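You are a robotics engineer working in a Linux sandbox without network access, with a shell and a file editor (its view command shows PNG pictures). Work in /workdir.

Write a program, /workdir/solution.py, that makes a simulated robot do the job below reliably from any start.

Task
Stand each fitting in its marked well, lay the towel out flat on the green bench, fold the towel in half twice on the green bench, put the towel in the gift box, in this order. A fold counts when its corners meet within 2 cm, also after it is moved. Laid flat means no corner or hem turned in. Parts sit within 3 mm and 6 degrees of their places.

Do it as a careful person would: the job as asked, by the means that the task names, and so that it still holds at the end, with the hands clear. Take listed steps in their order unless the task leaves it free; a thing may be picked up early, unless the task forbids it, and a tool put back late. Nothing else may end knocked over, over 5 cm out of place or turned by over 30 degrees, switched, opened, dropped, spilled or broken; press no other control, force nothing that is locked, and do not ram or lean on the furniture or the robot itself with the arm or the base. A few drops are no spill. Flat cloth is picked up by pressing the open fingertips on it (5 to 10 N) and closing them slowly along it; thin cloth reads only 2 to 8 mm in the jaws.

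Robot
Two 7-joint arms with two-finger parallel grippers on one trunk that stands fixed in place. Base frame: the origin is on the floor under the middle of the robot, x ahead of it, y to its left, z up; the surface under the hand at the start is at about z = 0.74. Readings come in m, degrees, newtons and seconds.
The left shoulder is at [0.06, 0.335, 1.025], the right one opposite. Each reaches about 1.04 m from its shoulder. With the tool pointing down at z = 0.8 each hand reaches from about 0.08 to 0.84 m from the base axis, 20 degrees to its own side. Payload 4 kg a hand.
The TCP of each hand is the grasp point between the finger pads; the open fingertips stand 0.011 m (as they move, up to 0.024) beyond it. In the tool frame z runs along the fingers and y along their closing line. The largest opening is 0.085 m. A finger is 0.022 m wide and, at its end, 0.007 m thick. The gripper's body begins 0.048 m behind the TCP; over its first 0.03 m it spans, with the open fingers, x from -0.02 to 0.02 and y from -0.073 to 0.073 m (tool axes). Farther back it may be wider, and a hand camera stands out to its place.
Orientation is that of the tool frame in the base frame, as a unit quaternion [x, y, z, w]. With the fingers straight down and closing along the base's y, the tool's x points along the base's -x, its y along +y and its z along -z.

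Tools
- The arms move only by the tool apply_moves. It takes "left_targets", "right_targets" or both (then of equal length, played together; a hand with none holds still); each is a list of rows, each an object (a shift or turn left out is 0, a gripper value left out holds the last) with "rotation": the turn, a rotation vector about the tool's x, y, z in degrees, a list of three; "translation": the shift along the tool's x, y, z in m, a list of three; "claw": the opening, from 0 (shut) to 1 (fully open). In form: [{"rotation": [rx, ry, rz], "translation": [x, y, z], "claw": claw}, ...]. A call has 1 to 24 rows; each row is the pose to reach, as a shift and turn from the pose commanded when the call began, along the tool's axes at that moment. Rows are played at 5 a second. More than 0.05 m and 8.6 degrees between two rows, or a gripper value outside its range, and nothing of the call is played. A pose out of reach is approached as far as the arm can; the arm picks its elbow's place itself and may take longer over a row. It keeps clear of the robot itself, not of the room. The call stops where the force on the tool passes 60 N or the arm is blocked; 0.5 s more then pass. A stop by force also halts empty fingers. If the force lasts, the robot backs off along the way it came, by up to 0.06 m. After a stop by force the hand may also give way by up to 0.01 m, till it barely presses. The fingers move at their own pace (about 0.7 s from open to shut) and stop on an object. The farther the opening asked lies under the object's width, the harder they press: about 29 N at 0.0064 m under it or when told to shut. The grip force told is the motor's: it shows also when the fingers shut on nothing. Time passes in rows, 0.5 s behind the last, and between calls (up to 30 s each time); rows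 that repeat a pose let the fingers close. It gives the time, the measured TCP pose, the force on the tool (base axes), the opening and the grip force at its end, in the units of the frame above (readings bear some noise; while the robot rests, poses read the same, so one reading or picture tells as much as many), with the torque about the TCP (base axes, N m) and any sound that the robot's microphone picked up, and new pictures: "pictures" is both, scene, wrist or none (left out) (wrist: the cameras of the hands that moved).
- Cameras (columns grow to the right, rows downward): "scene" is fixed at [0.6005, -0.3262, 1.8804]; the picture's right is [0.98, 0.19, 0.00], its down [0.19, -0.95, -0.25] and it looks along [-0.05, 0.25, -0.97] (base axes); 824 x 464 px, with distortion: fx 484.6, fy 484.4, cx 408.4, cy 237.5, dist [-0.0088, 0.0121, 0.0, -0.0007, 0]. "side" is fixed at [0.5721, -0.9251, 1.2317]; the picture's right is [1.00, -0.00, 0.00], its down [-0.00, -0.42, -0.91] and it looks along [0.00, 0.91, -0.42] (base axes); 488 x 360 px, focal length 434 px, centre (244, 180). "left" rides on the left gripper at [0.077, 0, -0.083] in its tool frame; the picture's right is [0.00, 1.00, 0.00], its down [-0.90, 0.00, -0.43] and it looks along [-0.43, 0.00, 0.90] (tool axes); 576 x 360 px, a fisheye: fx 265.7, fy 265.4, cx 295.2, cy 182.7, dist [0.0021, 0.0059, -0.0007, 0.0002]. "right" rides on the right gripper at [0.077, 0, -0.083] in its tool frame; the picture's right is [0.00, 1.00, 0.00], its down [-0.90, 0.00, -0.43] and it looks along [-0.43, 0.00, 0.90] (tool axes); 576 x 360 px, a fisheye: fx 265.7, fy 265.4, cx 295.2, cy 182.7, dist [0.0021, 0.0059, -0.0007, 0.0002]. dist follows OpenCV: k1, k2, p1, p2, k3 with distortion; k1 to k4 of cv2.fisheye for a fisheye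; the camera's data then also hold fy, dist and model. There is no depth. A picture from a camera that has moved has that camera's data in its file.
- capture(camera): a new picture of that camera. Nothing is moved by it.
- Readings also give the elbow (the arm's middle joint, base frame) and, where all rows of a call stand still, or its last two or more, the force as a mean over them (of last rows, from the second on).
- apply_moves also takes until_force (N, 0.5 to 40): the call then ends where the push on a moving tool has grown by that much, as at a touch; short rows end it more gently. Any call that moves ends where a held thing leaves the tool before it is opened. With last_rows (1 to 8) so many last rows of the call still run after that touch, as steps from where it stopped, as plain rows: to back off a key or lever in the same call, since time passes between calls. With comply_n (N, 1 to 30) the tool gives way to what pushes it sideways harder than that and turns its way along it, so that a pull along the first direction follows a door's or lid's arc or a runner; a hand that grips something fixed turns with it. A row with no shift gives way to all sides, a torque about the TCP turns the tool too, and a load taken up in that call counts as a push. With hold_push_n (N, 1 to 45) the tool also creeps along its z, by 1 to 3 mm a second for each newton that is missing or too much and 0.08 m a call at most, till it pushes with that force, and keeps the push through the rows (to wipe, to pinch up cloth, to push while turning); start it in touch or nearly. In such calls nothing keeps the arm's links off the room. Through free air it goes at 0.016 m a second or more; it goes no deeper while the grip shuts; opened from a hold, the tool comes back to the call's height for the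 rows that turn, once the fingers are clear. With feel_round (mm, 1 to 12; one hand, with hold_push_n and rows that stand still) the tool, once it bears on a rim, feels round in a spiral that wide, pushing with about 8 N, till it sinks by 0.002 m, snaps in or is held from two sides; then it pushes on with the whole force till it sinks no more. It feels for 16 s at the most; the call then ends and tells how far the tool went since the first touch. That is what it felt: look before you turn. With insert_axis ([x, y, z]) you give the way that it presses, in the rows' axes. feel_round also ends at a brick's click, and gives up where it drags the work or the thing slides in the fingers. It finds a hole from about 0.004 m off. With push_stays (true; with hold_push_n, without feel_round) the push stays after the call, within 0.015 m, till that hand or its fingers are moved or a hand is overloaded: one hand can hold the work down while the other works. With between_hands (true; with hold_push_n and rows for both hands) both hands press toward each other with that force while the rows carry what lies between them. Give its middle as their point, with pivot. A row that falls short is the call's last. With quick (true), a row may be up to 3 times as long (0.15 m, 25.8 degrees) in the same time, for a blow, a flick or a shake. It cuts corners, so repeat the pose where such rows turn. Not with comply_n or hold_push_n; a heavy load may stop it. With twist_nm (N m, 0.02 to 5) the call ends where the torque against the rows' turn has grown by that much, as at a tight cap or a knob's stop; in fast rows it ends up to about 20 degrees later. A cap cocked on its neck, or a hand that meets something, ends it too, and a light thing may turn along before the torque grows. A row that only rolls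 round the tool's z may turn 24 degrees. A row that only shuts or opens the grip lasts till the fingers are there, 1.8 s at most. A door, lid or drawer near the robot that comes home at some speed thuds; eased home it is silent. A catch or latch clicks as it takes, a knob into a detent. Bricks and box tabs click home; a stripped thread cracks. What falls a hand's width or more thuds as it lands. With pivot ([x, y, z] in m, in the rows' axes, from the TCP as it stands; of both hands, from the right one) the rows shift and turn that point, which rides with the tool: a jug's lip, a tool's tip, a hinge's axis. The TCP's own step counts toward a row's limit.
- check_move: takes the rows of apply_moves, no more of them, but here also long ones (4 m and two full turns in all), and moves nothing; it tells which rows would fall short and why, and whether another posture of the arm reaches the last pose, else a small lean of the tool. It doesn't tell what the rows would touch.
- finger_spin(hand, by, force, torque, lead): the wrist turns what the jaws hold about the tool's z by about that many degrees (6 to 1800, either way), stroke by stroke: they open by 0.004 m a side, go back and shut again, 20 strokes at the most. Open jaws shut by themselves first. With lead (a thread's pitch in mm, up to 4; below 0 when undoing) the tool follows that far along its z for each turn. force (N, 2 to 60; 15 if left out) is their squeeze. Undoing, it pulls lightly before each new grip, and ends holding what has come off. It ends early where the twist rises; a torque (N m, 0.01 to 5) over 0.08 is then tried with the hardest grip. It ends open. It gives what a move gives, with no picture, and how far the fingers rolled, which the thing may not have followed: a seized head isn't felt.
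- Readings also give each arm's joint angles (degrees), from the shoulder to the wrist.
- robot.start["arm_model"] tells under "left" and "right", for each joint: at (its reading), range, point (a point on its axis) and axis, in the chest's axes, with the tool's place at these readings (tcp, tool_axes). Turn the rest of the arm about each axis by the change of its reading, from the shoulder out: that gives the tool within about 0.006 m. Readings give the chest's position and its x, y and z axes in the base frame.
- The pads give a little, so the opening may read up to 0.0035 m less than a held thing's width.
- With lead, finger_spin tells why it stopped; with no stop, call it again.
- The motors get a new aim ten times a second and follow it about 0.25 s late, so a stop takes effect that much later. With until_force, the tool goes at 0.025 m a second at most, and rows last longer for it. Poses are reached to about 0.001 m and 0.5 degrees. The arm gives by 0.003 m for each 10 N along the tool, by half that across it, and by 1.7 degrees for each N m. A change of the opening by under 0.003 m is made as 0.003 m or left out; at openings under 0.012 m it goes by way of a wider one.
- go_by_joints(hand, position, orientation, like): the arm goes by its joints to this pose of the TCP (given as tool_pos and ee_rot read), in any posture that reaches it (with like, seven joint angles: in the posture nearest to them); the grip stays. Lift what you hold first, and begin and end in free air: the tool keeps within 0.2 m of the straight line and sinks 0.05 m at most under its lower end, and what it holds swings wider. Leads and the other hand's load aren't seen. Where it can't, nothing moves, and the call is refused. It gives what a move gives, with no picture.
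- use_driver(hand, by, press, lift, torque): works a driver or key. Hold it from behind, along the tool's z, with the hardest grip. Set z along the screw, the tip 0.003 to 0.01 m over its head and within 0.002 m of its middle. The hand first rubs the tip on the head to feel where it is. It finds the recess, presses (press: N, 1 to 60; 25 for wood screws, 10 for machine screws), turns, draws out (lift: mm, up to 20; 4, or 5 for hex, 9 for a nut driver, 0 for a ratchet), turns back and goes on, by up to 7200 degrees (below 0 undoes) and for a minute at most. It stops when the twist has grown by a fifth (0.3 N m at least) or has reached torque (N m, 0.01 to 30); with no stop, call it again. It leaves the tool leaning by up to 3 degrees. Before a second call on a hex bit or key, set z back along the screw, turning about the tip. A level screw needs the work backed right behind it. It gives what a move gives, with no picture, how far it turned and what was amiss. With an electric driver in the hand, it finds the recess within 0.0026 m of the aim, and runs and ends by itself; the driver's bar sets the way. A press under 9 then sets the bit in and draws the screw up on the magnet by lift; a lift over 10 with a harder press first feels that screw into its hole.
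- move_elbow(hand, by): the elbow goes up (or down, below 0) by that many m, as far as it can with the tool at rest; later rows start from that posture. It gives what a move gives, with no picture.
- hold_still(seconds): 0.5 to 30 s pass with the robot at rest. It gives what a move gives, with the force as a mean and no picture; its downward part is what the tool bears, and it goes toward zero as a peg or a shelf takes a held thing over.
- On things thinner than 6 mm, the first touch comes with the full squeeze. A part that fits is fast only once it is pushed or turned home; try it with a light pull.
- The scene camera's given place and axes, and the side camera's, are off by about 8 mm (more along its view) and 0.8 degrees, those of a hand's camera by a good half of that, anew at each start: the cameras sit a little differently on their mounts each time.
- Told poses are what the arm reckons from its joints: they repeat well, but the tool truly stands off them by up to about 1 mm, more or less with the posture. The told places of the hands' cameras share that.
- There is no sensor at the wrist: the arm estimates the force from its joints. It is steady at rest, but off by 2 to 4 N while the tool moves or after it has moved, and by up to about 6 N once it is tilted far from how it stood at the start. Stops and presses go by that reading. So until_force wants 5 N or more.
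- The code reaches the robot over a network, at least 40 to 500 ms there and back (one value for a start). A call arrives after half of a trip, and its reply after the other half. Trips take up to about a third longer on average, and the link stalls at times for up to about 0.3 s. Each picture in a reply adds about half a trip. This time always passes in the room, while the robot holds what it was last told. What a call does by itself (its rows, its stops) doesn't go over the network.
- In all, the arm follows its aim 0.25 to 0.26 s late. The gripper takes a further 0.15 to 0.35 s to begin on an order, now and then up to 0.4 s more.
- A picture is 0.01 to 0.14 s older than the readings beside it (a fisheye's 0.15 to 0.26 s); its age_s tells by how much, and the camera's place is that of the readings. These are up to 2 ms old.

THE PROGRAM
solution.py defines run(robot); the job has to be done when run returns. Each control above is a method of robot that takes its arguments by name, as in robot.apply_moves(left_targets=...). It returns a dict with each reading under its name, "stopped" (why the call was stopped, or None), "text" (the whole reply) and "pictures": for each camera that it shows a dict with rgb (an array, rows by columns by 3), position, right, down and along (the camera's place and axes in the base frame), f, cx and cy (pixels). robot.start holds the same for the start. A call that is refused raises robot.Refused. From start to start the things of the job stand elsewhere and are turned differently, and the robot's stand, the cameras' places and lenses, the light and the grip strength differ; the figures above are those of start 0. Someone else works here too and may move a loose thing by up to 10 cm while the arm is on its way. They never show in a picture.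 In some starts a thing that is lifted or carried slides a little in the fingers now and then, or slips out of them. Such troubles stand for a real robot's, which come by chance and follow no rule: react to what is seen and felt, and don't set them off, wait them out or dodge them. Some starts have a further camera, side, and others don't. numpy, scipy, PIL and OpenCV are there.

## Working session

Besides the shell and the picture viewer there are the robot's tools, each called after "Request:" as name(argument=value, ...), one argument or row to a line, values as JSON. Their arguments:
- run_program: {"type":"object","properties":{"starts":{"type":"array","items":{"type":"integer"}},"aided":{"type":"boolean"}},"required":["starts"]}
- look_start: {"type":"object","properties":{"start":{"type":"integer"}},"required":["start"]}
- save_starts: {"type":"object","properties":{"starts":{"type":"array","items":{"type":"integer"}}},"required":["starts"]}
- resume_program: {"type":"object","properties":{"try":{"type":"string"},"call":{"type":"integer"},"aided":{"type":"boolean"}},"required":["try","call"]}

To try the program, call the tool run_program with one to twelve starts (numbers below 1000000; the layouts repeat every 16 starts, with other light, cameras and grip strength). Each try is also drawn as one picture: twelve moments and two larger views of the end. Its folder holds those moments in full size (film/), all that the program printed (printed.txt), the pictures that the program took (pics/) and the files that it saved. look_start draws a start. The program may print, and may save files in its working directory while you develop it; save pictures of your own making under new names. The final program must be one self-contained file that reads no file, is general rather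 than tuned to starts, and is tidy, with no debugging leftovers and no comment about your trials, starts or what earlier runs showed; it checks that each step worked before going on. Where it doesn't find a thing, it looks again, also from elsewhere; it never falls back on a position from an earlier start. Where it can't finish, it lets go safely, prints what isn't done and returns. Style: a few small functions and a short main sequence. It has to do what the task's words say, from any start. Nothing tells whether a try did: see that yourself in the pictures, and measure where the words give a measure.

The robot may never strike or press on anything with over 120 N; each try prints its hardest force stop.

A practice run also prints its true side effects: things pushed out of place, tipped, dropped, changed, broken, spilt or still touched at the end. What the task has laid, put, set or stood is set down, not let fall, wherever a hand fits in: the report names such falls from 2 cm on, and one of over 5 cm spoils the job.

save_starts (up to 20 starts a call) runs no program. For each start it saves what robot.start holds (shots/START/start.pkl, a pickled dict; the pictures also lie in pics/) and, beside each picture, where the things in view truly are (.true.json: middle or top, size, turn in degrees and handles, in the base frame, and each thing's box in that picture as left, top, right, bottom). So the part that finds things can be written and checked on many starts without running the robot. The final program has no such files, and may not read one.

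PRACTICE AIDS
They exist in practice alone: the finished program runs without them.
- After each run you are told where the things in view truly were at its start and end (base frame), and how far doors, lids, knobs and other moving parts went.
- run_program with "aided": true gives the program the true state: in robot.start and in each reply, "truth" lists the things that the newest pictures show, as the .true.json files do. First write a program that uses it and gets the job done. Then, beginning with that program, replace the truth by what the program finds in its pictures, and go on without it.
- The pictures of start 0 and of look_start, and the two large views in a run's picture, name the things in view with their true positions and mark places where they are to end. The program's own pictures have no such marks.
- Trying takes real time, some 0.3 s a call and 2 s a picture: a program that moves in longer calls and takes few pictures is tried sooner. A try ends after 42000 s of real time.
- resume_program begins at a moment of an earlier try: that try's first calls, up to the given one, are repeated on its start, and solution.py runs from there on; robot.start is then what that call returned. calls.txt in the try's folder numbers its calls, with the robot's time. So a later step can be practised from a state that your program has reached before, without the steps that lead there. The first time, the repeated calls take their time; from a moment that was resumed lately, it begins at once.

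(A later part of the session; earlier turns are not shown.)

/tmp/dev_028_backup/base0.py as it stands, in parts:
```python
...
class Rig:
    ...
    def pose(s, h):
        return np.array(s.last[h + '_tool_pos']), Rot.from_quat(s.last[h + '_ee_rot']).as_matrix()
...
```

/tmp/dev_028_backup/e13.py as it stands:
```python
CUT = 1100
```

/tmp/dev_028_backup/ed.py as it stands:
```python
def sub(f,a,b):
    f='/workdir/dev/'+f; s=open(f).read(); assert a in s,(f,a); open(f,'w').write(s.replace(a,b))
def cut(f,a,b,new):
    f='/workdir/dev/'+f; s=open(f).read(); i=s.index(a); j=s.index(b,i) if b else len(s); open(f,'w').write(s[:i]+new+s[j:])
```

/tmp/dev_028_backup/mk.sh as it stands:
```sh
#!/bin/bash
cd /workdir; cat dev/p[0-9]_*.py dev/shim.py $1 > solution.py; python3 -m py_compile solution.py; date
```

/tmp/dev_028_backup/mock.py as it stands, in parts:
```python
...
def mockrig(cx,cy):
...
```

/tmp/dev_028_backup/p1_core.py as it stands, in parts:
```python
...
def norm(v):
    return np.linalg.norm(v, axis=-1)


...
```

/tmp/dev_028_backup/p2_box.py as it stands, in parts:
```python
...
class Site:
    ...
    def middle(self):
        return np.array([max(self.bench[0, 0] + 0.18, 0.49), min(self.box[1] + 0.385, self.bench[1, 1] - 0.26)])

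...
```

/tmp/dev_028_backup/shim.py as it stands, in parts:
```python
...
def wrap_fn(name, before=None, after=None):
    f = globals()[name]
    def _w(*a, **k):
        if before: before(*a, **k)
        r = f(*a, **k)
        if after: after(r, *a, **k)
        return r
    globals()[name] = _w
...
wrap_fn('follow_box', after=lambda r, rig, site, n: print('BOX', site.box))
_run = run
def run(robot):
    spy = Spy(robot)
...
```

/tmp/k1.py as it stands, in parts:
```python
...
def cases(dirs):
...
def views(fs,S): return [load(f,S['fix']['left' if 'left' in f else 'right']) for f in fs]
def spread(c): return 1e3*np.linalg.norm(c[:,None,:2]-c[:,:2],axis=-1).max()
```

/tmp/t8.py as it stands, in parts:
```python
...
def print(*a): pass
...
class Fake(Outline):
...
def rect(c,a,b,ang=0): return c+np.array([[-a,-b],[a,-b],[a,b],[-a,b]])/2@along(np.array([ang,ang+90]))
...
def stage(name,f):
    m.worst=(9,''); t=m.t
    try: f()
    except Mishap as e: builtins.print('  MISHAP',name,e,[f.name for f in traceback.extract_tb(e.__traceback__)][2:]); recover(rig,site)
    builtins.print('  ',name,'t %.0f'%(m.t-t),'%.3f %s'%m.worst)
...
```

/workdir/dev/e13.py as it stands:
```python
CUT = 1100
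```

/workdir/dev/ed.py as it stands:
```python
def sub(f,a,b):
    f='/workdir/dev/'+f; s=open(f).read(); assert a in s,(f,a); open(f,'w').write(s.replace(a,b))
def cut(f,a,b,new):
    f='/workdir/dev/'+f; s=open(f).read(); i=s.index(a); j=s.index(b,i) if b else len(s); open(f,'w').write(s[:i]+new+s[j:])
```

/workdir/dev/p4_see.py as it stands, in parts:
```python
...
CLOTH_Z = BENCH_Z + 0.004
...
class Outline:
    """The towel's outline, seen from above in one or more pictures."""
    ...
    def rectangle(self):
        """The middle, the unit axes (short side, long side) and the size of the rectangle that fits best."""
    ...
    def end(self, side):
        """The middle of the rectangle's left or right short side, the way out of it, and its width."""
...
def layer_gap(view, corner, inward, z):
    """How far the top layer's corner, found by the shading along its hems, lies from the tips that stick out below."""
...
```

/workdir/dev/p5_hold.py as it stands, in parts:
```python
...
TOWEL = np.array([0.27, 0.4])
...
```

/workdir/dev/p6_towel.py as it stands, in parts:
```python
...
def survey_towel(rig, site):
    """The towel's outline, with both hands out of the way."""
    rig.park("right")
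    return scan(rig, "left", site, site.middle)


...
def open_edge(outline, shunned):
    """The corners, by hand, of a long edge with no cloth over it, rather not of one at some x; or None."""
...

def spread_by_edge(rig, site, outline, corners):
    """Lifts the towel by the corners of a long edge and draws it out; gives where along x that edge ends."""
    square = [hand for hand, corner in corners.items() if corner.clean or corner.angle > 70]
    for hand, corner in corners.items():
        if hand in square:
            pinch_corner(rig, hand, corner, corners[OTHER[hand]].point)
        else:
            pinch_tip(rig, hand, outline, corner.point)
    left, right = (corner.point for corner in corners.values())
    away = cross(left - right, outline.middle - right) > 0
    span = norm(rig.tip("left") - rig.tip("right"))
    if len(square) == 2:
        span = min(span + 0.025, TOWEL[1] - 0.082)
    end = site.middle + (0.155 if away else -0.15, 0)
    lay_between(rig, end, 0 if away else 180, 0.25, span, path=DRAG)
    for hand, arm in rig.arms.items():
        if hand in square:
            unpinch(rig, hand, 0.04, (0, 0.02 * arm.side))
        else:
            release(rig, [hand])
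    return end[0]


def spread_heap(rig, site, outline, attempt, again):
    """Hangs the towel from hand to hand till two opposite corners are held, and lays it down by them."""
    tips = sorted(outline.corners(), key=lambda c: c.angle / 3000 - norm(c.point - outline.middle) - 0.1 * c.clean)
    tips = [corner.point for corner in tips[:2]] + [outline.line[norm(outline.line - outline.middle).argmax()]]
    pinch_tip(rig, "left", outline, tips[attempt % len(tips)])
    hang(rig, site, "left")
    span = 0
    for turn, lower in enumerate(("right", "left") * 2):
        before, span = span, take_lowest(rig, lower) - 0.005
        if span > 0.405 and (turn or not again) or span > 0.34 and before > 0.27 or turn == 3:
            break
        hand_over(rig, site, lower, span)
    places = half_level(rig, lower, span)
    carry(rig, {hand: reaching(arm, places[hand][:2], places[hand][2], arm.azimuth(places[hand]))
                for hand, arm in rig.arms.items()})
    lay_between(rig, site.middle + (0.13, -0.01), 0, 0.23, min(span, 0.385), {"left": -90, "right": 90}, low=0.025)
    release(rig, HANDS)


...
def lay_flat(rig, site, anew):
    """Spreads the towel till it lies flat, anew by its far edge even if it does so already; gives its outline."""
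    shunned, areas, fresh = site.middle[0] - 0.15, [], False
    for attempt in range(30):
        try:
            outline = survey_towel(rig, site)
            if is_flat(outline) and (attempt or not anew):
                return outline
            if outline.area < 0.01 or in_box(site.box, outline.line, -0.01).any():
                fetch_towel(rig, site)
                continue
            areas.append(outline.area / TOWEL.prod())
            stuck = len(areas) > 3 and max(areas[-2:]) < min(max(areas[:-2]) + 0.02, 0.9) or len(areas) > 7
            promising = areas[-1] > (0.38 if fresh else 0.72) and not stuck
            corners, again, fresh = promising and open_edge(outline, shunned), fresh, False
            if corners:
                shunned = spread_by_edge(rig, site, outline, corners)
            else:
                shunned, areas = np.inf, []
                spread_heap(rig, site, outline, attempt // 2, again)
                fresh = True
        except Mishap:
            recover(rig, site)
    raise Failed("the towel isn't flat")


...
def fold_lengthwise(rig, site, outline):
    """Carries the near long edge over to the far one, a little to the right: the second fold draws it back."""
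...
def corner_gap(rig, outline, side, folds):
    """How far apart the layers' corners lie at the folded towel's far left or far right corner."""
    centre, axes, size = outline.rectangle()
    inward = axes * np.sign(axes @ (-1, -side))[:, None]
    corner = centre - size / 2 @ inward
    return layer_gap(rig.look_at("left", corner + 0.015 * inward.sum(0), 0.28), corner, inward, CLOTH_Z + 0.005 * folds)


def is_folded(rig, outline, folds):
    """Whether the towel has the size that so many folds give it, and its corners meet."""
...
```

```bash
cd /workdir; python3 - <<'E'
exec(open('/workdir/dev/ed.py').read())
sub('p6_towel.py','(0.155 if away else -0.15, 0)','(0.147 if away else -0.145, 0)')
E
cat > /tmp/t10.py <<'E'
__name__='x'
exec(open('/tmp/t8.py').read())
CUT=1e9
Fake.middle=property(lambda s:s.grid.xy[s.mask].mean(0)); Fake.hem=lambda s,*a:1; Fake.hidden=property(lambda s:np.zeros(len(s.line),bool))
for cx,cy in eval(sys.argv[1]):
    m,rig,site=mockrig(cx,cy); builtins.print(cx,cy); B=m.bench
    for dx,ang in ((-.05,0),(-.04,-4),(-.04,4),(.035,-4),(.035,4),(.045,0)):
        NEXT=lambda:Fake(rect(site.middle+(dx,0),.27,.4,ang),B)
        stage('fold1 %.3f %d'%(dx,ang),lambda:(fold_lengthwise(rig,site,survey_towel(rig,site)),builtins.print('    tilts',rig.pose('left')[4].round(),rig.pose('right')[4].round(),end='')))
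E
(python3 /tmp/t10.py "[(.485,.02),(.485,.07)]" > /tmp/o1.txt 2>&1 &  python3 /tmp/t10.py "[(.585,.07),(.585,.12)]" > /tmp/o2.txt 2>&1; wait); cat /tmp/o1.txt /tmp/o2.txt | cut -c1-170
```

```text
0.485 0.02
    pinch<scoop 0.002 jump5 ('l', [-2, 23, 1, 144, -4, 9, 97])
    pinch<scoop -0.004 jump1 ('l', [-3, 30, 0, 146, -5, -1, 97])
    pinch<scoop -0.005 jump1 ('l', [-3, 31, 0, 143, -5, 1, 97]) ('r', [49, 42, -10, 106, 21, 31, -164])
    tilts -0.0 -0.0   fold1 -0.050 0 t 31 -0.005 pinch<scoop
    tilts -0.0 -0.0   fold1 -0.040 -4 t 42 0.012 pinch<scoop
    pinch<scoop 0.002 jump5 ('l', [4, 22, 5, 145, -11, 9, 97])
    pinch<scoop -0.004 jump1 ('l', [0, 30, 0, 146, -12, 0, 98])
    pinch<scoop -0.004 jump1 ('l', [1, 31, 1, 143, -12, 1, 98]) ('r', [49, 42, -6, 105, 15, 30, -152])
    tilts -0.0 -0.0   fold1 -0.040 4 t 42 -0.004 pinch<scoop
    travel<pinch -0.003 jump11 ('r', [55, 34, 6, 93, 0, 50, -144])
    pinch<scoop 0.000 jump4 ('r', [54, 41, 5, 97, 0, 40, -144])
    pinch<scoop 0.004 jump1 ('r', [54, 45, 5, 97, 0, 35, -144])
    pinch<scoop 0.008 jump1 ('l', [41, 44, 24, 124, 34, 24, 41]) ('r', [53, 46, 5, 96, 0, 36, -143])
    tilts -30.0 -0.0   fold1 0.035 -4 t 46 -0.003 travel<pinch
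    tilts 0.0 -0.0   fold1 0.035 4 t 37 0.028 fold_over<fold_lengthwise
    tilts -30.0 -0.0   fold1 0.045 0 t 40 0.019 fold_over<fold_lengthwise
0.485 0.07
    pinch<scoop 0.007 jump5 ('l', [-12, 23, 4, 143, -15, 10, 120])
    pinch<scoop 0.001 jump1 ('l', [-16, 31, -2, 145, -17, 1, 121])
    pinch<scoop 0.001 jump1 ('l', [-14, 31, -1, 142, -17, 3, 121]) ('r', [53, 45, -10, 98, 19, 37, -165])
    tilts -0.0 -0.0   fold1 -0.050 0 t 34 0.001 pinch<scoop
    tilts 0.0 -0.0   fold1 -0.040 -4 t 47 0.018 pinch<scoop
    pinch<scoop 0.006 jump7 ('l', [-8, 23, 5, 144, -14, 10, 113])
    pinch<scoop 0.000 jump1 ('l', [-13, 31, -1, 145, -16, 0, 114])
    pinch<scoop -0.000 jump1 ('l', [-12, 31, 0, 142, -16, 2, 113]) ('r', [57, 45, 1, 97, 5, 35, -147])
    tilts -0.0 -0.0   fold1 -0.040 4 t 46 -0.000 pinch<scoop
  MISHAP fold1 0.035 -4 a move would leave an arm no room ['fold_lengthwise', 'fold_over', 'scoop', 'pinch', 'travel', 'move']
   fold1 0.035 -4 t 41 0.036 travel<look_at
    tilts -0.0 -10.0   fold1 0.035 4 t 37 0.027 fold_over<fold_lengthwise
    tilts 10.0 -0.0   fold1 0.045 0 t 45 0.027 pinch<scoop
0.585 0.07
    pinch<scoop 0.007 jump5 ('l', [-11, 23, 4, 143, -15, 10, 120])
    pinch<scoop 0.002 jump1 ('l', [-16, 31, -2, 144, -17, 1, 121])
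    pinch<scoop 0.002 jump1 ('l', [-14, 31, -1, 142, -17, 3, 121]) ('r', [53, 46, -10, 98, 19, 37, -165])
    tilts -0.0 -0.0   fold1 -0.050 0 t 34 0.002 pinch<scoop
    tilts 0.0 -0.0   fold1 -0.040 -4 t 47 0.018 pinch<scoop
    pinch<scoop 0.005 jump7 ('l', [-9, 23, 5, 144, -14, 10, 113])
    pinch<scoop -0.000 jump1 ('l', [-13, 31, -1, 145, -16, 0, 114])
    pinch<scoop -0.001 jump1 ('l', [-12, 31, 0, 142, -16, 2, 114]) ('r', [57, 45, 1, 97, 5, 35, -147])
    tilts -0.0 -0.0   fold1 -0.040 4 t 46 -0.001 pinch<scoop
    tilts -0.0 -0.0   fold1 0.035 -4 t 43 0.033 travel<pinch
    tilts -0.0 -10.0   fold1 0.035 4 t 47 0.034 travel<look_at
    tilts -0.0 -10.0   fold1 0.045 0 t 44 0.043 travel<look_at
0.585 0.12
    tilts 0.0 -0.0   fold1 -0.050 0 t 37 0.014 pinch<scoop
    tilts 0.0 -0.0   fold1 -0.040 -4 t 50 0.030 pinch<scoop
    tilts 0.0 -0.0   fold1 -0.040 4 t 44 0.010 pinch<scoop
    tilts -0.0 -10.0   fold1 0.035 -4 t 48 0.062 travel<look_at
    tilts -0.0 -20.0   fold1 0.035 4 t 45 0.060 pinch<scoop
    tilts -0.0 -10.0   fold1 0.045 0 t 48 0.041 fold_over<fold_lengthwise
```

```bash
cd /workdir; cat > /tmp/t11.py <<'E'
__name__='x'
exec(open('/tmp/t8.py').read())
import inspect
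Fake.middle=property(lambda s:s.grid.xy[s.mask].mean(0)); Fake.hem=lambda s,*a:1; Fake.hidden=property(lambda s:np.zeros(len(s.line),bool))
src=open('/workdir/dev/p6_towel.py').read(); src=src[src.index('def spread_by_edge'):src.index('def spread_heap')]
for A,Bk in eval(sys.argv[2]):
  exec(src.replace('0.147 if away else -0.145','%f if away else %f'%(A,Bk)))
  for cx,cy in eval(sys.argv[1]):
    m,rig,site=mockrig(cx,cy); builtins.print(A,Bk,cx,cy); B=m.bench
    for sg in (1,-1):
        g=site.middle+(.13,-.01); NEXT=lambda:Fake([g+(0,-.23*sg),g+(0,.23*sg),g+(-.21,.085*sg)][::sg],B)
        stage('W',lambda:(lambda o:spread_by_edge(rig,site,o,open_edge(o,np.inf)))(survey_towel(rig,site)))
    for dx,sh in ((-.03,.33),(.03,.65)):
        NEXT=lambda:Fake(rect(site.middle+(dx,0),.27,.4,3),B)
        stage('edge%.2f'%dx,lambda:(lambda o:spread_by_edge(rig,site,o,open_edge(o,sh)))(survey_towel(rig,site)))
E
(python3 /tmp/t11.py "[(.485,.02),(.485,.07),(.635,.12)]" "[(.155,-.15)]" > /tmp/o1.txt 2>&1 &  python3 /tmp/t11.py "[(.485,.02),(.485,.07),(.635,.12)]" "[(.135,-.13)]" > /tmp/o2.txt 2>&1; wait); cat /tmp/o1.txt /tmp/o2.txt | cut -c1-170
```

```text
0.155 -0.15 0.485 0.02
   W t 46 0.041 unpinch<spread_by_edge
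    lay<lay_between 0.007 jump8 ('l', [-6, 32, -8, 64, 5, 66, -107]) ('r', [16, 31, -19, 84, 18, 21, -36])
   W t 49 0.007 lay<lay_between
   edge-0.03 t 51 0.035 travel<look_at
   edge0.03 t 60 0.042 lift<unpinch
0.155 -0.15 0.485 0.07
   W t 54 0.047 lift<unpinch
    lay<lay_between 0.007 jump7 ('l', [-8, 33, -3, 60, 1, 70, -97]) ('r', [21, 32, -19, 86, 24, 13, -44])
   W t 54 0.007 lay<lay_between
   edge-0.03 t 51 0.037 travel<look_at
   edge0.03 t 53 0.041 unpinch<spread_by_edge
0.155 -0.15 0.635 0.12
   W t 43 0.034 travel<pinch
    lay<lay_between 0.009 jump7 ('l', [-12, 48, -9, 31, 7, 91, -98]) ('r', [27, 45, -16, 51, 13, 46, -35])
   W t 50 0.009 lay<lay_between
   edge-0.03 t 53 0.037 travel<look_at
   edge0.03 t 51 0.043 unpinch<spread_by_edge
0.135 -0.13 0.485 0.02
   W t 55 0.049 unpinch<spread_by_edge
    lay<lay_between 0.006 jump8 ('l', [-8, 30, -10, 70, 5, 57, -105]) ('r', [24, 29, -8, 88, 3, 12, -24])
   W t 61 0.006 lay<lay_between
   edge-0.03 t 57 0.034 pinch<pinch_corner
   edge0.03 t 52 0.042 lift<unpinch
0.135 -0.13 0.485 0.07
   W t 56 0.047 lift<unpinch
    lay<lay_between 0.006 jump8 ('l', [-13, 24, -10, 85, 6, 36, -104]) ('r', [18, 34, -20, 84, 26, 11, -42])
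   W t 59 0.006 lay<lay_between
   edge-0.03 t 52 0.036 travel<look_at
   edge0.03 t 53 0.041 unpinch<spread_by_edge
0.135 -0.13 0.635 0.12
   W t 43 0.034 travel<pinch
   W t 50 0.011 lay<lay_between
   edge-0.03 t 53 0.040 travel<look_at
   edge0.03 t 50 0.043 lift<unpinch
```

```bash
cd /workdir; python3 - <<'E'
exec(open('/workdir/dev/ed.py').read())
sub('p6_towel.py','(0.147 if away else -0.145, 0)','(0.14 if away else -0.135, 0)')
sub('p6_towel.py','site.middle[0] - 0.15, [], False','site.middle[0] - TOWEL[0] / 2, [], False')
s=open('/workdir/dev/shim.py').read()
s=s.replace("_run = run\n",'''def _gap(r, rig, outline, side, folds):
    centre, axes, size = outline.rectangle(); inward = axes * np.sign(axes @ (-1, -side))[:, None]; corner = centre - size / 2 @ inward
    print('GAP', folds, side, '%.1f' % (r * 1000), 'call', rig.robot.n, 'endw %.1f' % (outline.end(side)[2] * 1000), 'corner', corner.tolist(), inward.tolist())
    if rig.robot.truth is not None:
        v = rig.look_at('left', corner + .015 * inward.sum(0), .2)
        print('GAPNEAR %.1f' % (1000 * layer_gap(v, corner, inward, CLOTH_Z + .005 * folds)), 'call', rig.robot.n)
wrap_fn('corner_gap', after=_gap)
wrap_fn('is_folded', before=lambda rig, o, f: print('CHECK', f), after=lambda r, rig, o, f: print('FOLDED', f, r))
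_run = run
''')
open('/workdir/dev/shim.py','w').write(s)
E
cat > /tmp/m4.py <<'E'
exec(open('/tmp/k1.py').read())
for d,st,S in cases(sys.argv[1:]):
    c,fs=st['fold2']; vs=views(fs,S); o=Outline(vs,S['bench'])
    class R:
        def look_at(s,h,xy,dist): return min(vs,key=lambda v:norm(v.position[:2]-xy))
    t=time.time(); g=corner_gap(R(),o,-1,2); t=time.time()-t
    c1,fs=st['fold1']; r2=is_folded(R(),o,2); vs=views(fs,S); o1=Outline(vs,S['bench'])
    print(d[-11:],'true %.0f gap %.1f'%(spread(c),g*1e3),r2,'%.2fs'%t,'| f1 true %.0f %.0f'%(spread(c1[:2]),spread(c1[2:])),'%.0f %.0f'%tuple(1e3*corner_gap(R(),o1,s,1) for s in (-1,1)),is_folded(R(),o1,1))
E
python3 /tmp/m4.py runs/022_start* runs/028_start*; awk 'length>130' dev/p[0-9]_*.py | head
```

```text
022_start63 true 20 gap 19.1 False 0.03s | f1 true 7 3 3 3 True
022_start64 true 14 gap 9.1 True 0.05s | f1 true 7 14 1 16 True
022_start65 true 26 gap 2.2 False 0.05s | f1 true 17 22 16 15 True
022_start66 true 11 gap 7.8 True 0.05s | f1 true 1 8 5 4 True
022_start67 true 22 gap 41.5 False 0.05s | f1 true 8 9 3 9 True
022_start68 true 28 gap 14.3 True 0.04s | f1 true 9 34 2 29 False
022_start68 true 14 gap 40.6 False 0.06s | f1 true 3 5 1 2 True
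022_start69 true 17 gap 8.1 True 0.04s | f1 true 4 15 3 16 True
022_start70 true 13 gap 12.8 True 0.04s | f1 true 3 11 5 10 True
022_start71 true 25 gap 17.1 True 0.05s | f1 true 6 9 2 2 True
022_start72 true 26 gap 19.9 False 0.05s | f1 true 2 9 4 8 True
022_start73 true 29 gap 24.2 False 0.05s | f1 true 4 8 2 4 True
028_start75 true 16 gap 11.4 True 0.05s | f1 true 13 13 17 9 True
028_start76 true 18 gap 12.2 True 0.04s | f1 true 9 13 3 6 True
028_start79 true 13 gap 3.0 True 0.05s | f1 true 13 26 12 27 False
028_start81 true 13 gap 6.1 True 0.05s | f1 true 6 11 4 15 True
028_start83 true 25 gap 4.2 False 0.04s | f1 true 22 16 4 16 True
028_start85 true 38 gap 5.1 True 0.06s | f1 true 4 14 2 18 True
```

```bash
cd /workdir; python3 /tmp/k6.py fold2 runs/022_start* runs/028_start* | tail -20
```

```text
022_start63 fold2 true 20 seen 19 est 21 terr  3
022_start64 fold2 true 14 seen 15 est  9 terr  5
022_start65 fold2 true 26 seen 26 est  4 terr  3
022_start66 fold2 true 11 seen 13 est  6 terr  1
022_start67 fold2 true 22 seen 16 est 42 terr 42
022_start68 fold2 true 28 seen 28 est 15 terr  1
022_start68 fold2 true 14 seen 17 est 13 terr  2
022_start69 fold2 true 17 seen 11 est  8 terr  3
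022_start70 fold2 true 13 seen 13 est 10 terr  4
022_start71 fold2 true 25 seen 18 est 16 terr  3
022_start72 fold2 true 26 seen 21 est 20 terr  4
022_start73 fold2 true 29 seen 24 est 25 terr  3
028_start75 fold2 true 16 seen 18 est 12 terr  1
028_start76 fold2 true 18 seen 13 est 12 terr  1
028_start79 fold2 true 13 seen 16 est  3 terr  4
028_start81 fold2 true 13 seen  5 est  6 terr  9
028_start83 fold2 true 25 seen 30 est  5 terr  3
028_start85 fold2 true 38 seen 31 est 22 terr 12
terr med 3.1 >5: 4/18; spread err mean -4.8 sd 10.5
```

View /tmp/a.png

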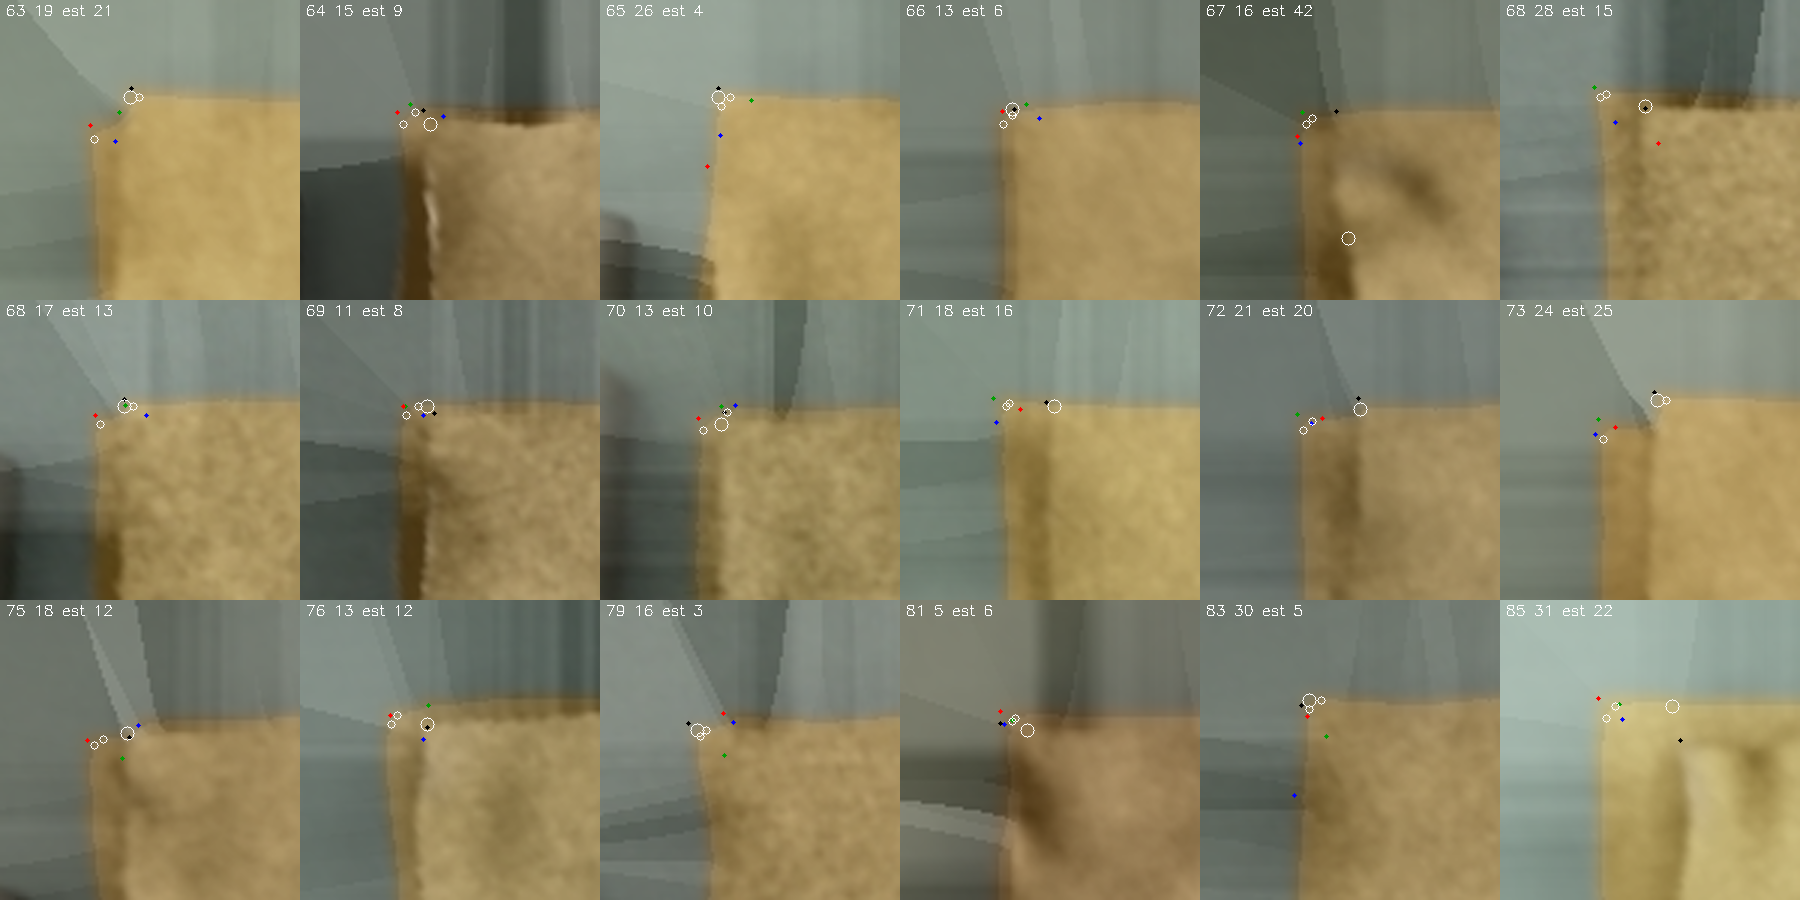

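```bash
cd /workdir; python3 - <<'E'
s=open('/workdir/dev/shim.py').read()
s=s.replace("""'call', rig.robot.n)
wrap_fn('corner_gap'""","""'call', rig.robot.n)
        if folds == 2:
            rig.look_at('left', corner + .015 * inward.sum(0), .24, tilts=(-5, 5, 15, 25)); print('GAPSIDE call', rig.robot.n)
wrap_fn('corner_gap'""")
open('/workdir/dev/shim.py','w').write(s)
E
echo "CUT = 1500" > dev/e13.py; bash dev/mk.sh dev/e13.py; tail -22 solution.py; python3 -m pyflakes dev/p6_towel.py 2>/dev/null | head -3; python3 - <<'E'
import ast,builtins,glob
src=''.join(open(f).read() for f in sorted(glob.glob('/workdir/dev/p[0-9]_*.py')))
ns={}; exec(src,ns)
t=ast.parse(src)
stored={n.id for n in ast.walk(t) if isinstance(n,ast.Name) and isinstance(n.ctx,ast.Store)}|{a.arg for n in ast.walk(t) if isinstance(n,ast.arguments) for a in n.args+n.kwonlyargs+[x for x in (n.vararg,n.kwarg) if x]}|{n.name for n in ast.walk(t) if isinstance(n,(ast.FunctionDef,ast.ExceptHandler))}
print({n.id for n in ast.walk(t) if isinstance(n,ast.Name)}-stored-set(ns)-set(dir(builtins)))
used=[n.id for n in ast.walk(t) if isinstance(n,ast.Name) and isinstance(n.ctx,ast.Load)]+[n.attr for n in ast.walk(t) if isinstance(n,ast.Attribute)]
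print('unused',[k for k in ns if k not in used],[n.name for n in ast.walk(t) if isinstance(n,ast.FunctionDef) and n.name not in used])
E
```

```text
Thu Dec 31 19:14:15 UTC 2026
wrap_fn('fold_lengthwise', before=_st('flat')); wrap_fn('fold_across', before=_st('fold1')); wrap_fn('box_towel', before=_st('fold2'))
wrap_fn('square_up', before=lambda rig, *a: (_scene(rig), print('LAID')))
wrap_fn('fold_and_box', after=lambda r, rig, *a: (snap(rig), print('RESULT', r)))
wrap_fn('find_fittings', after=lambda r, v, s, kind: print('KNOWN', kind, r))
wrap_fn('head_of', after=lambda r, v, kind, g: print('HEAD', kind, r))
wrap_fn('follow_box', after=lambda r, rig, site, n: print('BOX', site.box))
def _gap(r, rig, outline, side, folds):
    centre, axes, size = outline.rectangle(); inward = axes * np.sign(axes @ (-1, -side))[:, None]; corner = centre - size / 2 @ inward
    print('GAP', folds, side, '%.1f' % (r * 1000), 'call', rig.robot.n, 'endw %.1f' % (outline.end(side)[2] * 1000), 'corner', corner.tolist(), inward.tolist())
    if rig.robot.truth is not None:
        v = rig.look_at('left', corner + .015 * inward.sum(0), .2)
        print('GAPNEAR %.1f' % (1000 * layer_gap(v, corner, inward, CLOTH_Z + .005 * folds)), 'call', rig.robot.n)
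        if folds == 2:
            rig.look_at('left', corner + .015 * inward.sum(0), .24, tilts=(-5, 5, 15, 25)); print('GAPSIDE call', rig.robot.n)
wrap_fn('corner_gap', after=_gap)
wrap_fn('is_folded', before=lambda rig, o, f: print('CHECK', f), after=lambda r, rig, o, f: print('FOLDED', f, r))
_run = run
def run(robot):
    spy = Spy(robot)
    try: _run(spy)
    finally: pickle.dump(spy.log, open('log.pkl', 'wb'))
CUT = 1500
set()
unused ['__builtins__', '__doc__', 'run'] ['run', '__init__', '__init__', '__init__', '__init__', '__init__', '__init__']
```

Request:
run_program(
  starts=[86,87,88,89,90,91,92,93,94,95,96,97],
  aided=true,
)

```text
start 86: the program ran to its end; ended at 885 s after 385 calls; force stops 0; side effects: none; picture: runs/029_start86/film.png
truly, at the start (base frame, m): bath plug middle [0.736, -0.153, 0.757], turned -97.0 degrees; drain strainer middle [0.752, 0.04, 0.758], turned -19.0 degrees; suction hook middle [0.667, -0.018, 0.759], turned 104.0 degrees; suction hook middle [0.688, -0.304, 0.759], turned -154.0 degrees; towel middle [0.525, 0.089, 0.765], its own corners [[0.482, 0.19, 0.743], [0.532, 0.121, 0.743], [0.656, 0.035, 0.743], [0.497, 0.192, 0.76]], 20% lying open; green bench top [0.635, 0.02, 0.74], turned -90.0 degrees; gift box top [0.495, -0.158, 0.744], turned -90.0 degrees; gift box middle [0.495, -0.195, 0.757], turned -90.0 degrees
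truly, at the end (base frame, m): bath plug middle [0.401, -0.287, 0.761], turned -166.0 degrees; drain strainer middle [0.461, -0.287, 0.762], turned -41.0 degrees; suction hook middle [0.522, -0.288, 0.763], turned 82.0 degrees; suction hook middle [0.58, -0.288, 0.763], turned -152.0 degrees; towel middle [0.466, -0.158, 0.757], its own corners [[0.376, -0.208, 0.747], [0.385, -0.224, 0.747], [0.385, -0.229, 0.773], [0.376, -0.221, 0.754]], 25% lying open; green bench top [0.635, 0.02, 0.74], turned -90.0 degrees; gift box top [0.495, -0.157, 0.744], turned -90.0 degrees; gift box middle [0.495, -0.194, 0.757], turned -90.0 degrees

start 87: the program ran to its end; ended at 1518 s after 714 calls; force stops 0; side effects: none; picture: runs/029_start87/film.png
truly, at the start (base frame, m): bath plug middle [0.589, 0.093, 0.757], turned 49.0 degrees; drain strainer middle [0.712, -0.037, 0.758], turned -49.0 degrees; suction hook middle [0.669, 0.057, 0.759], turned 3.0 degrees; suction hook middle [0.709, -0.173, 0.759], turned 51.0 degrees; towel middle [0.505, 0.227, 0.766], its own corners [[0.466, 0.33, 0.752], [0.51, 0.259, 0.745], [0.649, 0.183, 0.75], [0.473, 0.296, 0.779]], 22% lying open; green bench top [0.635, 0.12, 0.74], turned -90.0 degrees; gift box top [0.495, -0.058, 0.744], turned -90.0 degrees; gift box middle [0.495, -0.095, 0.757], turned -90.0 degrees
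truly, at the end (base frame, m): bath plug middle [0.402, -0.19, 0.761], turned 63.0 degrees; drain strainer middle [0.461, -0.19, 0.762], turned -54.0 degrees; suction hook middle [0.522, -0.191, 0.763], turned -12.0 degrees; suction hook middle [0.58, -0.191, 0.763], turned 52.0 degrees; towel middle [0.564, 0.288, 0.748], its own corners [[0.407, 0.199, 0.743], [0.641, 0.067, 0.756], [0.524, 0.38, 0.743], [0.649, 0.509, 0.748]], 56% lying open; green bench top [0.635, 0.12, 0.74], turned -90.0 degrees; gift box top [0.495, -0.06, 0.744], turned -90.0 degrees; gift box middle [0.495, -0.097, 0.757], turned -90.0 degrees

start 88: the program ran to its end; ended at 893 s after 381 calls; force stops 0; side effects: none; picture: runs/029_start88/film.png
truly, at the start (base frame, m): bath plug middle [0.648, 0.031, 0.757], turned -93.0 degrees; drain strainer middle [0.557, -0.078, 0.758], turned -97.0 degrees; suction hook middle [0.65, -0.161, 0.759], turned 119.0 degrees; suction hook middle [0.652, -0.375, 0.759], turned -91.0 degrees; towel middle [0.391, 0.192, 0.764], its own corners [[0.339, 0.301, 0.752], [0.401, 0.225, 0.743], [0.519, 0.104, 0.751], [0.382, 0.27, 0.767]], 22% lying open; green bench top [0.485, 0.02, 0.74], turned -90.0 degrees; gift box top [0.345, -0.158, 0.744], turned -90.0 degrees; gift box middle [0.345, -0.195, 0.757], turned -90.0 degrees
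truly, at the end (base frame, m): bath plug middle [0.254, -0.292, 0.761], turned -22.0 degrees; drain strainer middle [0.314, -0.292, 0.762], turned -22.0 degrees; suction hook middle [0.374, -0.292, 0.763], turned 166.0 degrees; suction hook middle [0.432, -0.291, 0.763], turned -106.0 degrees; towel middle [0.321, -0.157, 0.756], its own corners [[0.239, -0.231, 0.761], [0.227, -0.225, 0.757], [0.231, -0.219, 0.752], [0.234, -0.216, 0.747]], 27% lying open; green bench top [0.485, 0.02, 0.74], turned -90.0 degrees; gift box top [0.346, -0.16, 0.744], turned -90.0 degrees; gift box middle [0.346, -0.197, 0.757], turned -90.0 degrees

start 89: the program ran to its end; ended at 1722 s after 911 calls; force stops 0; side effects: none; picture: runs/029_start89/film.png
truly, at the start (base frame, m): bath plug middle [0.606, -0.322, 0.757], turned 67.0 degrees; drain strainer middle [0.675, -0.25, 0.758], turned 168.0 degrees; suction hook middle [0.628, -0.112, 0.759], turned -149.0 degrees; suction hook middle [0.789, -0.101, 0.759], turned 177.0 degrees; towel middle [0.497, 0.189, 0.773], its own corners [[0.404, 0.263, 0.758], [0.508, 0.223, 0.743], [0.604, 0.211, 0.743], [0.457, 0.27, 0.757]], 18% lying open; green bench top [0.585, 0.07, 0.74], turned -90.0 degrees; gift box top [0.445, -0.108, 0.744], turned -90.0 degrees; gift box middle [0.445, -0.145, 0.757], turned -90.0 degrees
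truly, at the end (base frame, m): bath plug middle [0.352, -0.24, 0.761], turned 143.0 degrees; drain strainer middle [0.412, -0.239, 0.762], turned -155.0 degrees; suction hook middle [0.529, -0.239, 0.763], turned -158.0 degrees; suction hook middle [0.472, -0.238, 0.763], turned 142.0 degrees; towel middle [0.415, -0.107, 0.756], its own corners [[0.326, -0.167, 0.756], [0.332, -0.17, 0.783], [0.333, -0.169, 0.747], [0.326, -0.172, 0.747]], 25% lying open; green bench top [0.585, 0.07, 0.74], turned -90.0 degrees; gift box top [0.445, -0.108, 0.744], turned -90.0 degrees; gift box middle [0.445, -0.145, 0.757], turned -90.0 degrees

start 90: the program ran to its end; ended at 1531 s after 745 calls; force stops 0; side effects: none; picture: runs/029_start90/film.png
truly, at the start (base frame, m): bath plug middle [0.622, -0.223, 0.757], turned -114.0 degrees; drain strainer middle [0.688, 0.052, 0.758], turned -93.0 degrees; suction hook middle [0.747, -0.215, 0.759], turned 21.0 degrees; suction hook middle [0.723, -0.072, 0.759], turned -9.0 degrees; towel middle [0.432, 0.233, 0.764], its own corners [[0.328, 0.307, 0.749], [0.455, 0.315, 0.743], [0.539, 0.272, 0.743], [0.369, 0.302, 0.77]], 23% lying open; green bench top [0.585, 0.12, 0.74], turned -90.0 degrees; gift box top [0.445, -0.058, 0.744], turned -90.0 degrees; gift box middle [0.445, -0.095, 0.757], turned -90.0 degrees
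truly, at the end (base frame, m): bath plug middle [0.353, -0.191, 0.761], turned -32.0 degrees; drain strainer middle [0.413, -0.19, 0.762], turned -129.0 degrees; suction hook middle [0.531, -0.189, 0.763], turned 28.0 degrees; suction hook middle [0.473, -0.19, 0.763], turned -13.0 degrees; towel middle [0.572, 0.276, 0.752], its own corners [[0.585, 0.039, 0.773], [0.448, 0.181, 0.743], [0.611, 0.499, 0.743], [0.533, 0.386, 0.743]], 43% lying open; green bench top [0.585, 0.12, 0.74], turned -90.0 degrees; gift box top [0.445, -0.059, 0.744], turned -90.0 degrees; gift box middle [0.445, -0.096, 0.757], turned -90.0 degrees; banded plush roll middle [0.635, -0.6, 0.767], turned 0.0 degrees

start 91: the program ran to its end; ended at 1541 s after 755 calls; force stops 0; side effects: none; picture: runs/029_start91/film.png
truly, at the start (base frame, m): bath plug middle [0.516, 0.043, 0.757], turned -132.0 degrees; drain strainer middle [0.625, 0.014, 0.758], turned -92.0 degrees; suction hook middle [0.688, -0.246, 0.759], turned -13.0 degrees; suction hook middle [0.734, -0.105, 0.759], turned 48.0 degrees; towel middle [0.4, 0.251, 0.764], its own corners [[0.345, 0.358, 0.758], [0.413, 0.284, 0.744], [0.527, 0.159, 0.752], [0.394, 0.315, 0.772]], 23% lying open; green bench top [0.535, 0.07, 0.74], turned -90.0 degrees; gift box top [0.395, -0.108, 0.744], turned -90.0 degrees; gift box middle [0.395, -0.145, 0.757], turned -90.0 degrees
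truly, at the end (base frame, m): bath plug middle [0.304, -0.24, 0.761], turned -60.0 degrees; drain strainer middle [0.364, -0.239, 0.762], turned -45.0 degrees; suction hook middle [0.424, -0.239, 0.763], turned -36.0 degrees; suction hook middle [0.481, -0.238, 0.763], turned 43.0 degrees; towel middle [0.601, 0.275, 0.751], its own corners [[0.632, 0.045, 0.743], [0.5, 0.181, 0.743], [0.546, 0.507, 0.748], [0.517, 0.297, 0.748]], 41% lying open; green bench top [0.535, 0.07, 0.74], turned -90.0 degrees; gift box top [0.396, -0.108, 0.744], turned -90.0 degrees; gift box middle [0.396, -0.145, 0.757], turned -90.0 degrees

start 92: the program ran to its end; ended at 1534 s after 719 calls; force stops 0; side effects: none; picture: runs/029_start92/film.png
truly, at the start (base frame, m): bath plug middle [0.579, -0.004, 0.757], turned 45.0 degrees; drain strainer middle [0.645, -0.202, 0.758], turned 170.0 degrees; suction hook middle [0.706, -0.27, 0.759], turned -166.0 degrees; suction hook middle [0.651, -0.022, 0.759], turned 23.0 degrees; towel middle [0.451, 0.118, 0.768], its own corners [[0.43, 0.218, 0.743], [0.459, 0.146, 0.744], [0.556, 0.038, 0.743], [0.454, 0.215, 0.743]], 20% lying open; green bench top [0.535, 0.02, 0.74], turned -90.0 degrees; gift box top [0.395, -0.158, 0.744], turned -90.0 degrees; gift box middle [0.395, -0.195, 0.757], turned -90.0 degrees
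truly, at the end (base frame, m): bath plug middle [0.301, -0.288, 0.761], turned 114.0 degrees; drain strainer middle [0.362, -0.289, 0.762], turned -134.0 degrees; suction hook middle [0.481, -0.289, 0.763], turned -166.0 degrees; suction hook middle [0.422, -0.288, 0.763], turned -27.0 degrees; towel middle [0.514, 0.195, 0.743], its own corners [[0.651, 0.348, 0.743], [0.386, 0.392, 0.744], [0.381, -0.004, 0.743], [0.652, -0.001, 0.745]], 97% lying open; green bench top [0.535, 0.02, 0.74], turned -90.0 degrees; gift box top [0.395, -0.158, 0.744], turned -90.0 degrees; gift box middle [0.395, -0.195, 0.757], turned -90.0 degrees

start 93: the program ran to its end; ended at 1010 s after 530 calls; force stops 0; side effects: none; picture: runs/029_start93/film.png
truly, at the start (base frame, m): bath plug middle [0.629, -0.172, 0.757], turned 11.0 degrees; drain strainer middle [0.663, 0.08, 0.758], turned -82.0 degrees; suction hook middle [0.797, -0.27, 0.759], turned 164.0 degrees; suction hook middle [0.68, 0.005, 0.759], turned -82.0 degrees; towel middle [0.521, 0.265, 0.765], its own corners [[0.51, 0.377, 0.744], [0.534, 0.3, 0.744], [0.635, 0.181, 0.747], [0.511, 0.37, 0.757]], 20% lying open; green bench top [0.585, 0.07, 0.74], turned -90.0 degrees; gift box top [0.445, -0.108, 0.744], turned -90.0 degrees; gift box middle [0.445, -0.145, 0.757], turned -90.0 degrees
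truly, at the end (base frame, m): bath plug middle [0.351, -0.239, 0.761], turned 73.0 degrees; drain strainer middle [0.412, -0.239, 0.762], turned -71.0 degrees; suction hook middle [0.53, -0.238, 0.763], turned 170.0 degrees; suction hook middle [0.472, -0.239, 0.763], turned -97.0 degrees; towel middle [0.415, -0.102, 0.757], its own corners [[0.336, -0.175, 0.766], [0.326, -0.174, 0.756], [0.332, -0.174, 0.751], [0.341, -0.177, 0.747]], 25% lying open; green bench top [0.585, 0.07, 0.74], turned -90.0 degrees; gift box top [0.445, -0.108, 0.744], turned -90.0 degrees; gift box middle [0.445, -0.145, 0.757], turned -90.0 degrees

start 94: the program ran to its end; ended at 1554 s after 739 calls; force stops 0; side effects: none; picture: runs/029_start94/film.png
truly, at the start (base frame, m): bath plug middle [0.636, -0.017, 0.757], turned -62.0 degrees; drain strainer middle [0.807, -0.263, 0.758], turned 7.0 degrees; suction hook middle [0.719, -0.023, 0.759], turned 145.0 degrees; suction hook middle [0.684, -0.108, 0.759], turned 148.0 degrees; towel middle [0.527, 0.106, 0.766], its own corners [[0.449, 0.195, 0.754], [0.541, 0.142, 0.743], [0.653, 0.102, 0.743], [0.497, 0.196, 0.756]], 20% lying open; green bench top [0.635, 0.02, 0.74], turned -90.0 degrees; gift box top [0.495, -0.158, 0.744], turned -90.0 degrees; gift box middle [0.495, -0.195, 0.757], turned -90.0 degrees
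truly, at the end (base frame, m): bath plug middle [0.403, -0.29, 0.761], turned -143.0 degrees; drain strainer middle [0.462, -0.289, 0.762], turned 8.0 degrees; suction hook middle [0.521, -0.289, 0.763], turned 126.0 degrees; suction hook middle [0.58, -0.289, 0.763], turned 133.0 degrees; towel middle [0.49, 0.188, 0.744], its own corners [[0.56, 0.382, 0.743], [0.358, 0.384, 0.746], [0.356, -0.005, 0.743], [0.556, -0.007, 0.743]], 87% lying open; green bench top [0.635, 0.02, 0.74], turned -90.0 degrees; gift box top [0.495, -0.158, 0.744], turned -90.0 degrees; gift box middle [0.495, -0.195, 0.757], turned -90.0 degrees

start 95: the program ran to its end; ended at 893 s after 416 calls; force stops 0; side effects: none; picture: runs/029_start95/film.png
truly, at the start (base frame, m): bath plug middle [0.584, -0.041, 0.757], turned -67.0 degrees; drain strainer middle [0.621, 0.132, 0.758], turned 148.0 degrees; suction hook middle [0.472, 0.042, 0.759], turned 46.0 degrees; suction hook middle [0.599, -0.18, 0.759], turned 157.0 degrees; towel middle [0.464, 0.247, 0.765], its own corners [[0.439, 0.353, 0.743], [0.474, 0.279, 0.743], [0.581, 0.171, 0.743], [0.465, 0.353, 0.743]], 21% lying open; green bench top [0.535, 0.07, 0.74], turned -90.0 degrees; gift box top [0.395, -0.108, 0.744], turned -90.0 degrees; gift box middle [0.395, -0.145, 0.757], turned -90.0 degrees
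truly, at the end (base frame, m): bath plug middle [0.302, -0.239, 0.761], turned 21.0 degrees; drain strainer middle [0.363, -0.239, 0.762], turned -174.0 degrees; suction hook middle [0.479, -0.239, 0.763], turned 17.0 degrees; suction hook middle [0.422, -0.239, 0.763], turned 126.0 degrees; towel middle [0.365, -0.103, 0.756], its own corners [[0.284, -0.171, 0.773], [0.276, -0.171, 0.757], [0.276, -0.167, 0.751], [0.286, -0.173, 0.75]], 26% lying open; green bench top [0.535, 0.07, 0.74], turned -90.0 degrees; gift box top [0.395, -0.108, 0.744], turned -90.0 degrees; gift box middle [0.395, -0.145, 0.757], turned -90.0 degrees

start 96: the program ran to its end; ended at 1480 s after 780 calls; force stops 0; side effects: none; picture: runs/029_start96/film.png
truly, at the start (base frame, m): bath plug middle [0.707, 0.07, 0.757], turned -26.0 degrees; drain strainer middle [0.691, -0.107, 0.758], turned 112.0 degrees; suction hook middle [0.777, -0.276, 0.759], turned -121.0 degrees; suction hook middle [0.761, -0.069, 0.759], turned 162.0 degrees; towel middle [0.485, 0.258, 0.765], its own corners [[0.466, 0.373, 0.743], [0.498, 0.294, 0.743], [0.605, 0.2, 0.746], [0.473, 0.363, 0.761]], 20% lying open; green bench top [0.585, 0.07, 0.74], turned -90.0 degrees; gift box top [0.445, -0.108, 0.744], turned -90.0 degrees; gift box middle [0.445, -0.145, 0.757], turned -90.0 degrees
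truly, at the end (base frame, m): bath plug middle [0.351, -0.238, 0.761], turned 21.0 degrees; drain strainer middle [0.413, -0.239, 0.762], turned 138.0 degrees; suction hook middle [0.472, -0.239, 0.763], turned -113.0 degrees; suction hook middle [0.531, -0.239, 0.763], turned 154.0 degrees; towel middle [0.413, -0.104, 0.758], its own corners [[0.327, -0.17, 0.751], [0.341, -0.173, 0.747], [0.331, -0.175, 0.763], [0.327, -0.171, 0.757]], 24% lying open; green bench top [0.585, 0.07, 0.74], turned -90.0 degrees; gift box top [0.445, -0.108, 0.744], turned -90.0 degrees; gift box middle [0.445, -0.145, 0.757], turned -90.0 degrees

start 97: the program ran to its end; ended at 1042 s after 492 calls; force stops 0; side effects: none; picture: runs/029_start97/film.png
truly, at the start (base frame, m): bath plug middle [0.747, -0.232, 0.757], turned 98.0 degrees; drain strainer middle [0.648, -0.079, 0.758], turned -112.0 degrees; suction hook middle [0.728, -0.123, 0.759], turned 32.0 degrees; suction hook middle [0.71, -0.322, 0.759], turned -139.0 degrees; towel middle [0.406, 0.135, 0.771], its own corners [[0.311, 0.205, 0.753], [0.41, 0.173, 0.743], [0.518, 0.165, 0.743], [0.346, 0.204, 0.762]], 19% lying open; green bench top [0.535, 0.02, 0.74], turned -90.0 degrees; gift box top [0.395, -0.158, 0.744], turned -90.0 degrees; gift box middle [0.395, -0.195, 0.757], turned -90.0 degrees
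truly, at the end (base frame, m): bath plug middle [0.302, -0.289, 0.761], turned 143.0 degrees; drain strainer middle [0.361, -0.29, 0.762], turned -67.0 degrees; suction hook middle [0.48, -0.289, 0.763], turned 43.0 degrees; suction hook middle [0.422, -0.289, 0.763], turned -163.0 degrees; towel middle [0.363, -0.155, 0.756], its own corners [[0.282, -0.229, 0.767], [0.276, -0.226, 0.759], [0.276, -0.222, 0.753], [0.279, -0.218, 0.747]], 25% lying open; green bench top [0.535, 0.02, 0.74], turned -90.0 degrees; gift box top [0.395, -0.158, 0.744], turned -90.0 degrees; gift box middle [0.395, -0.195, 0.757], turned -90.0 degrees
```

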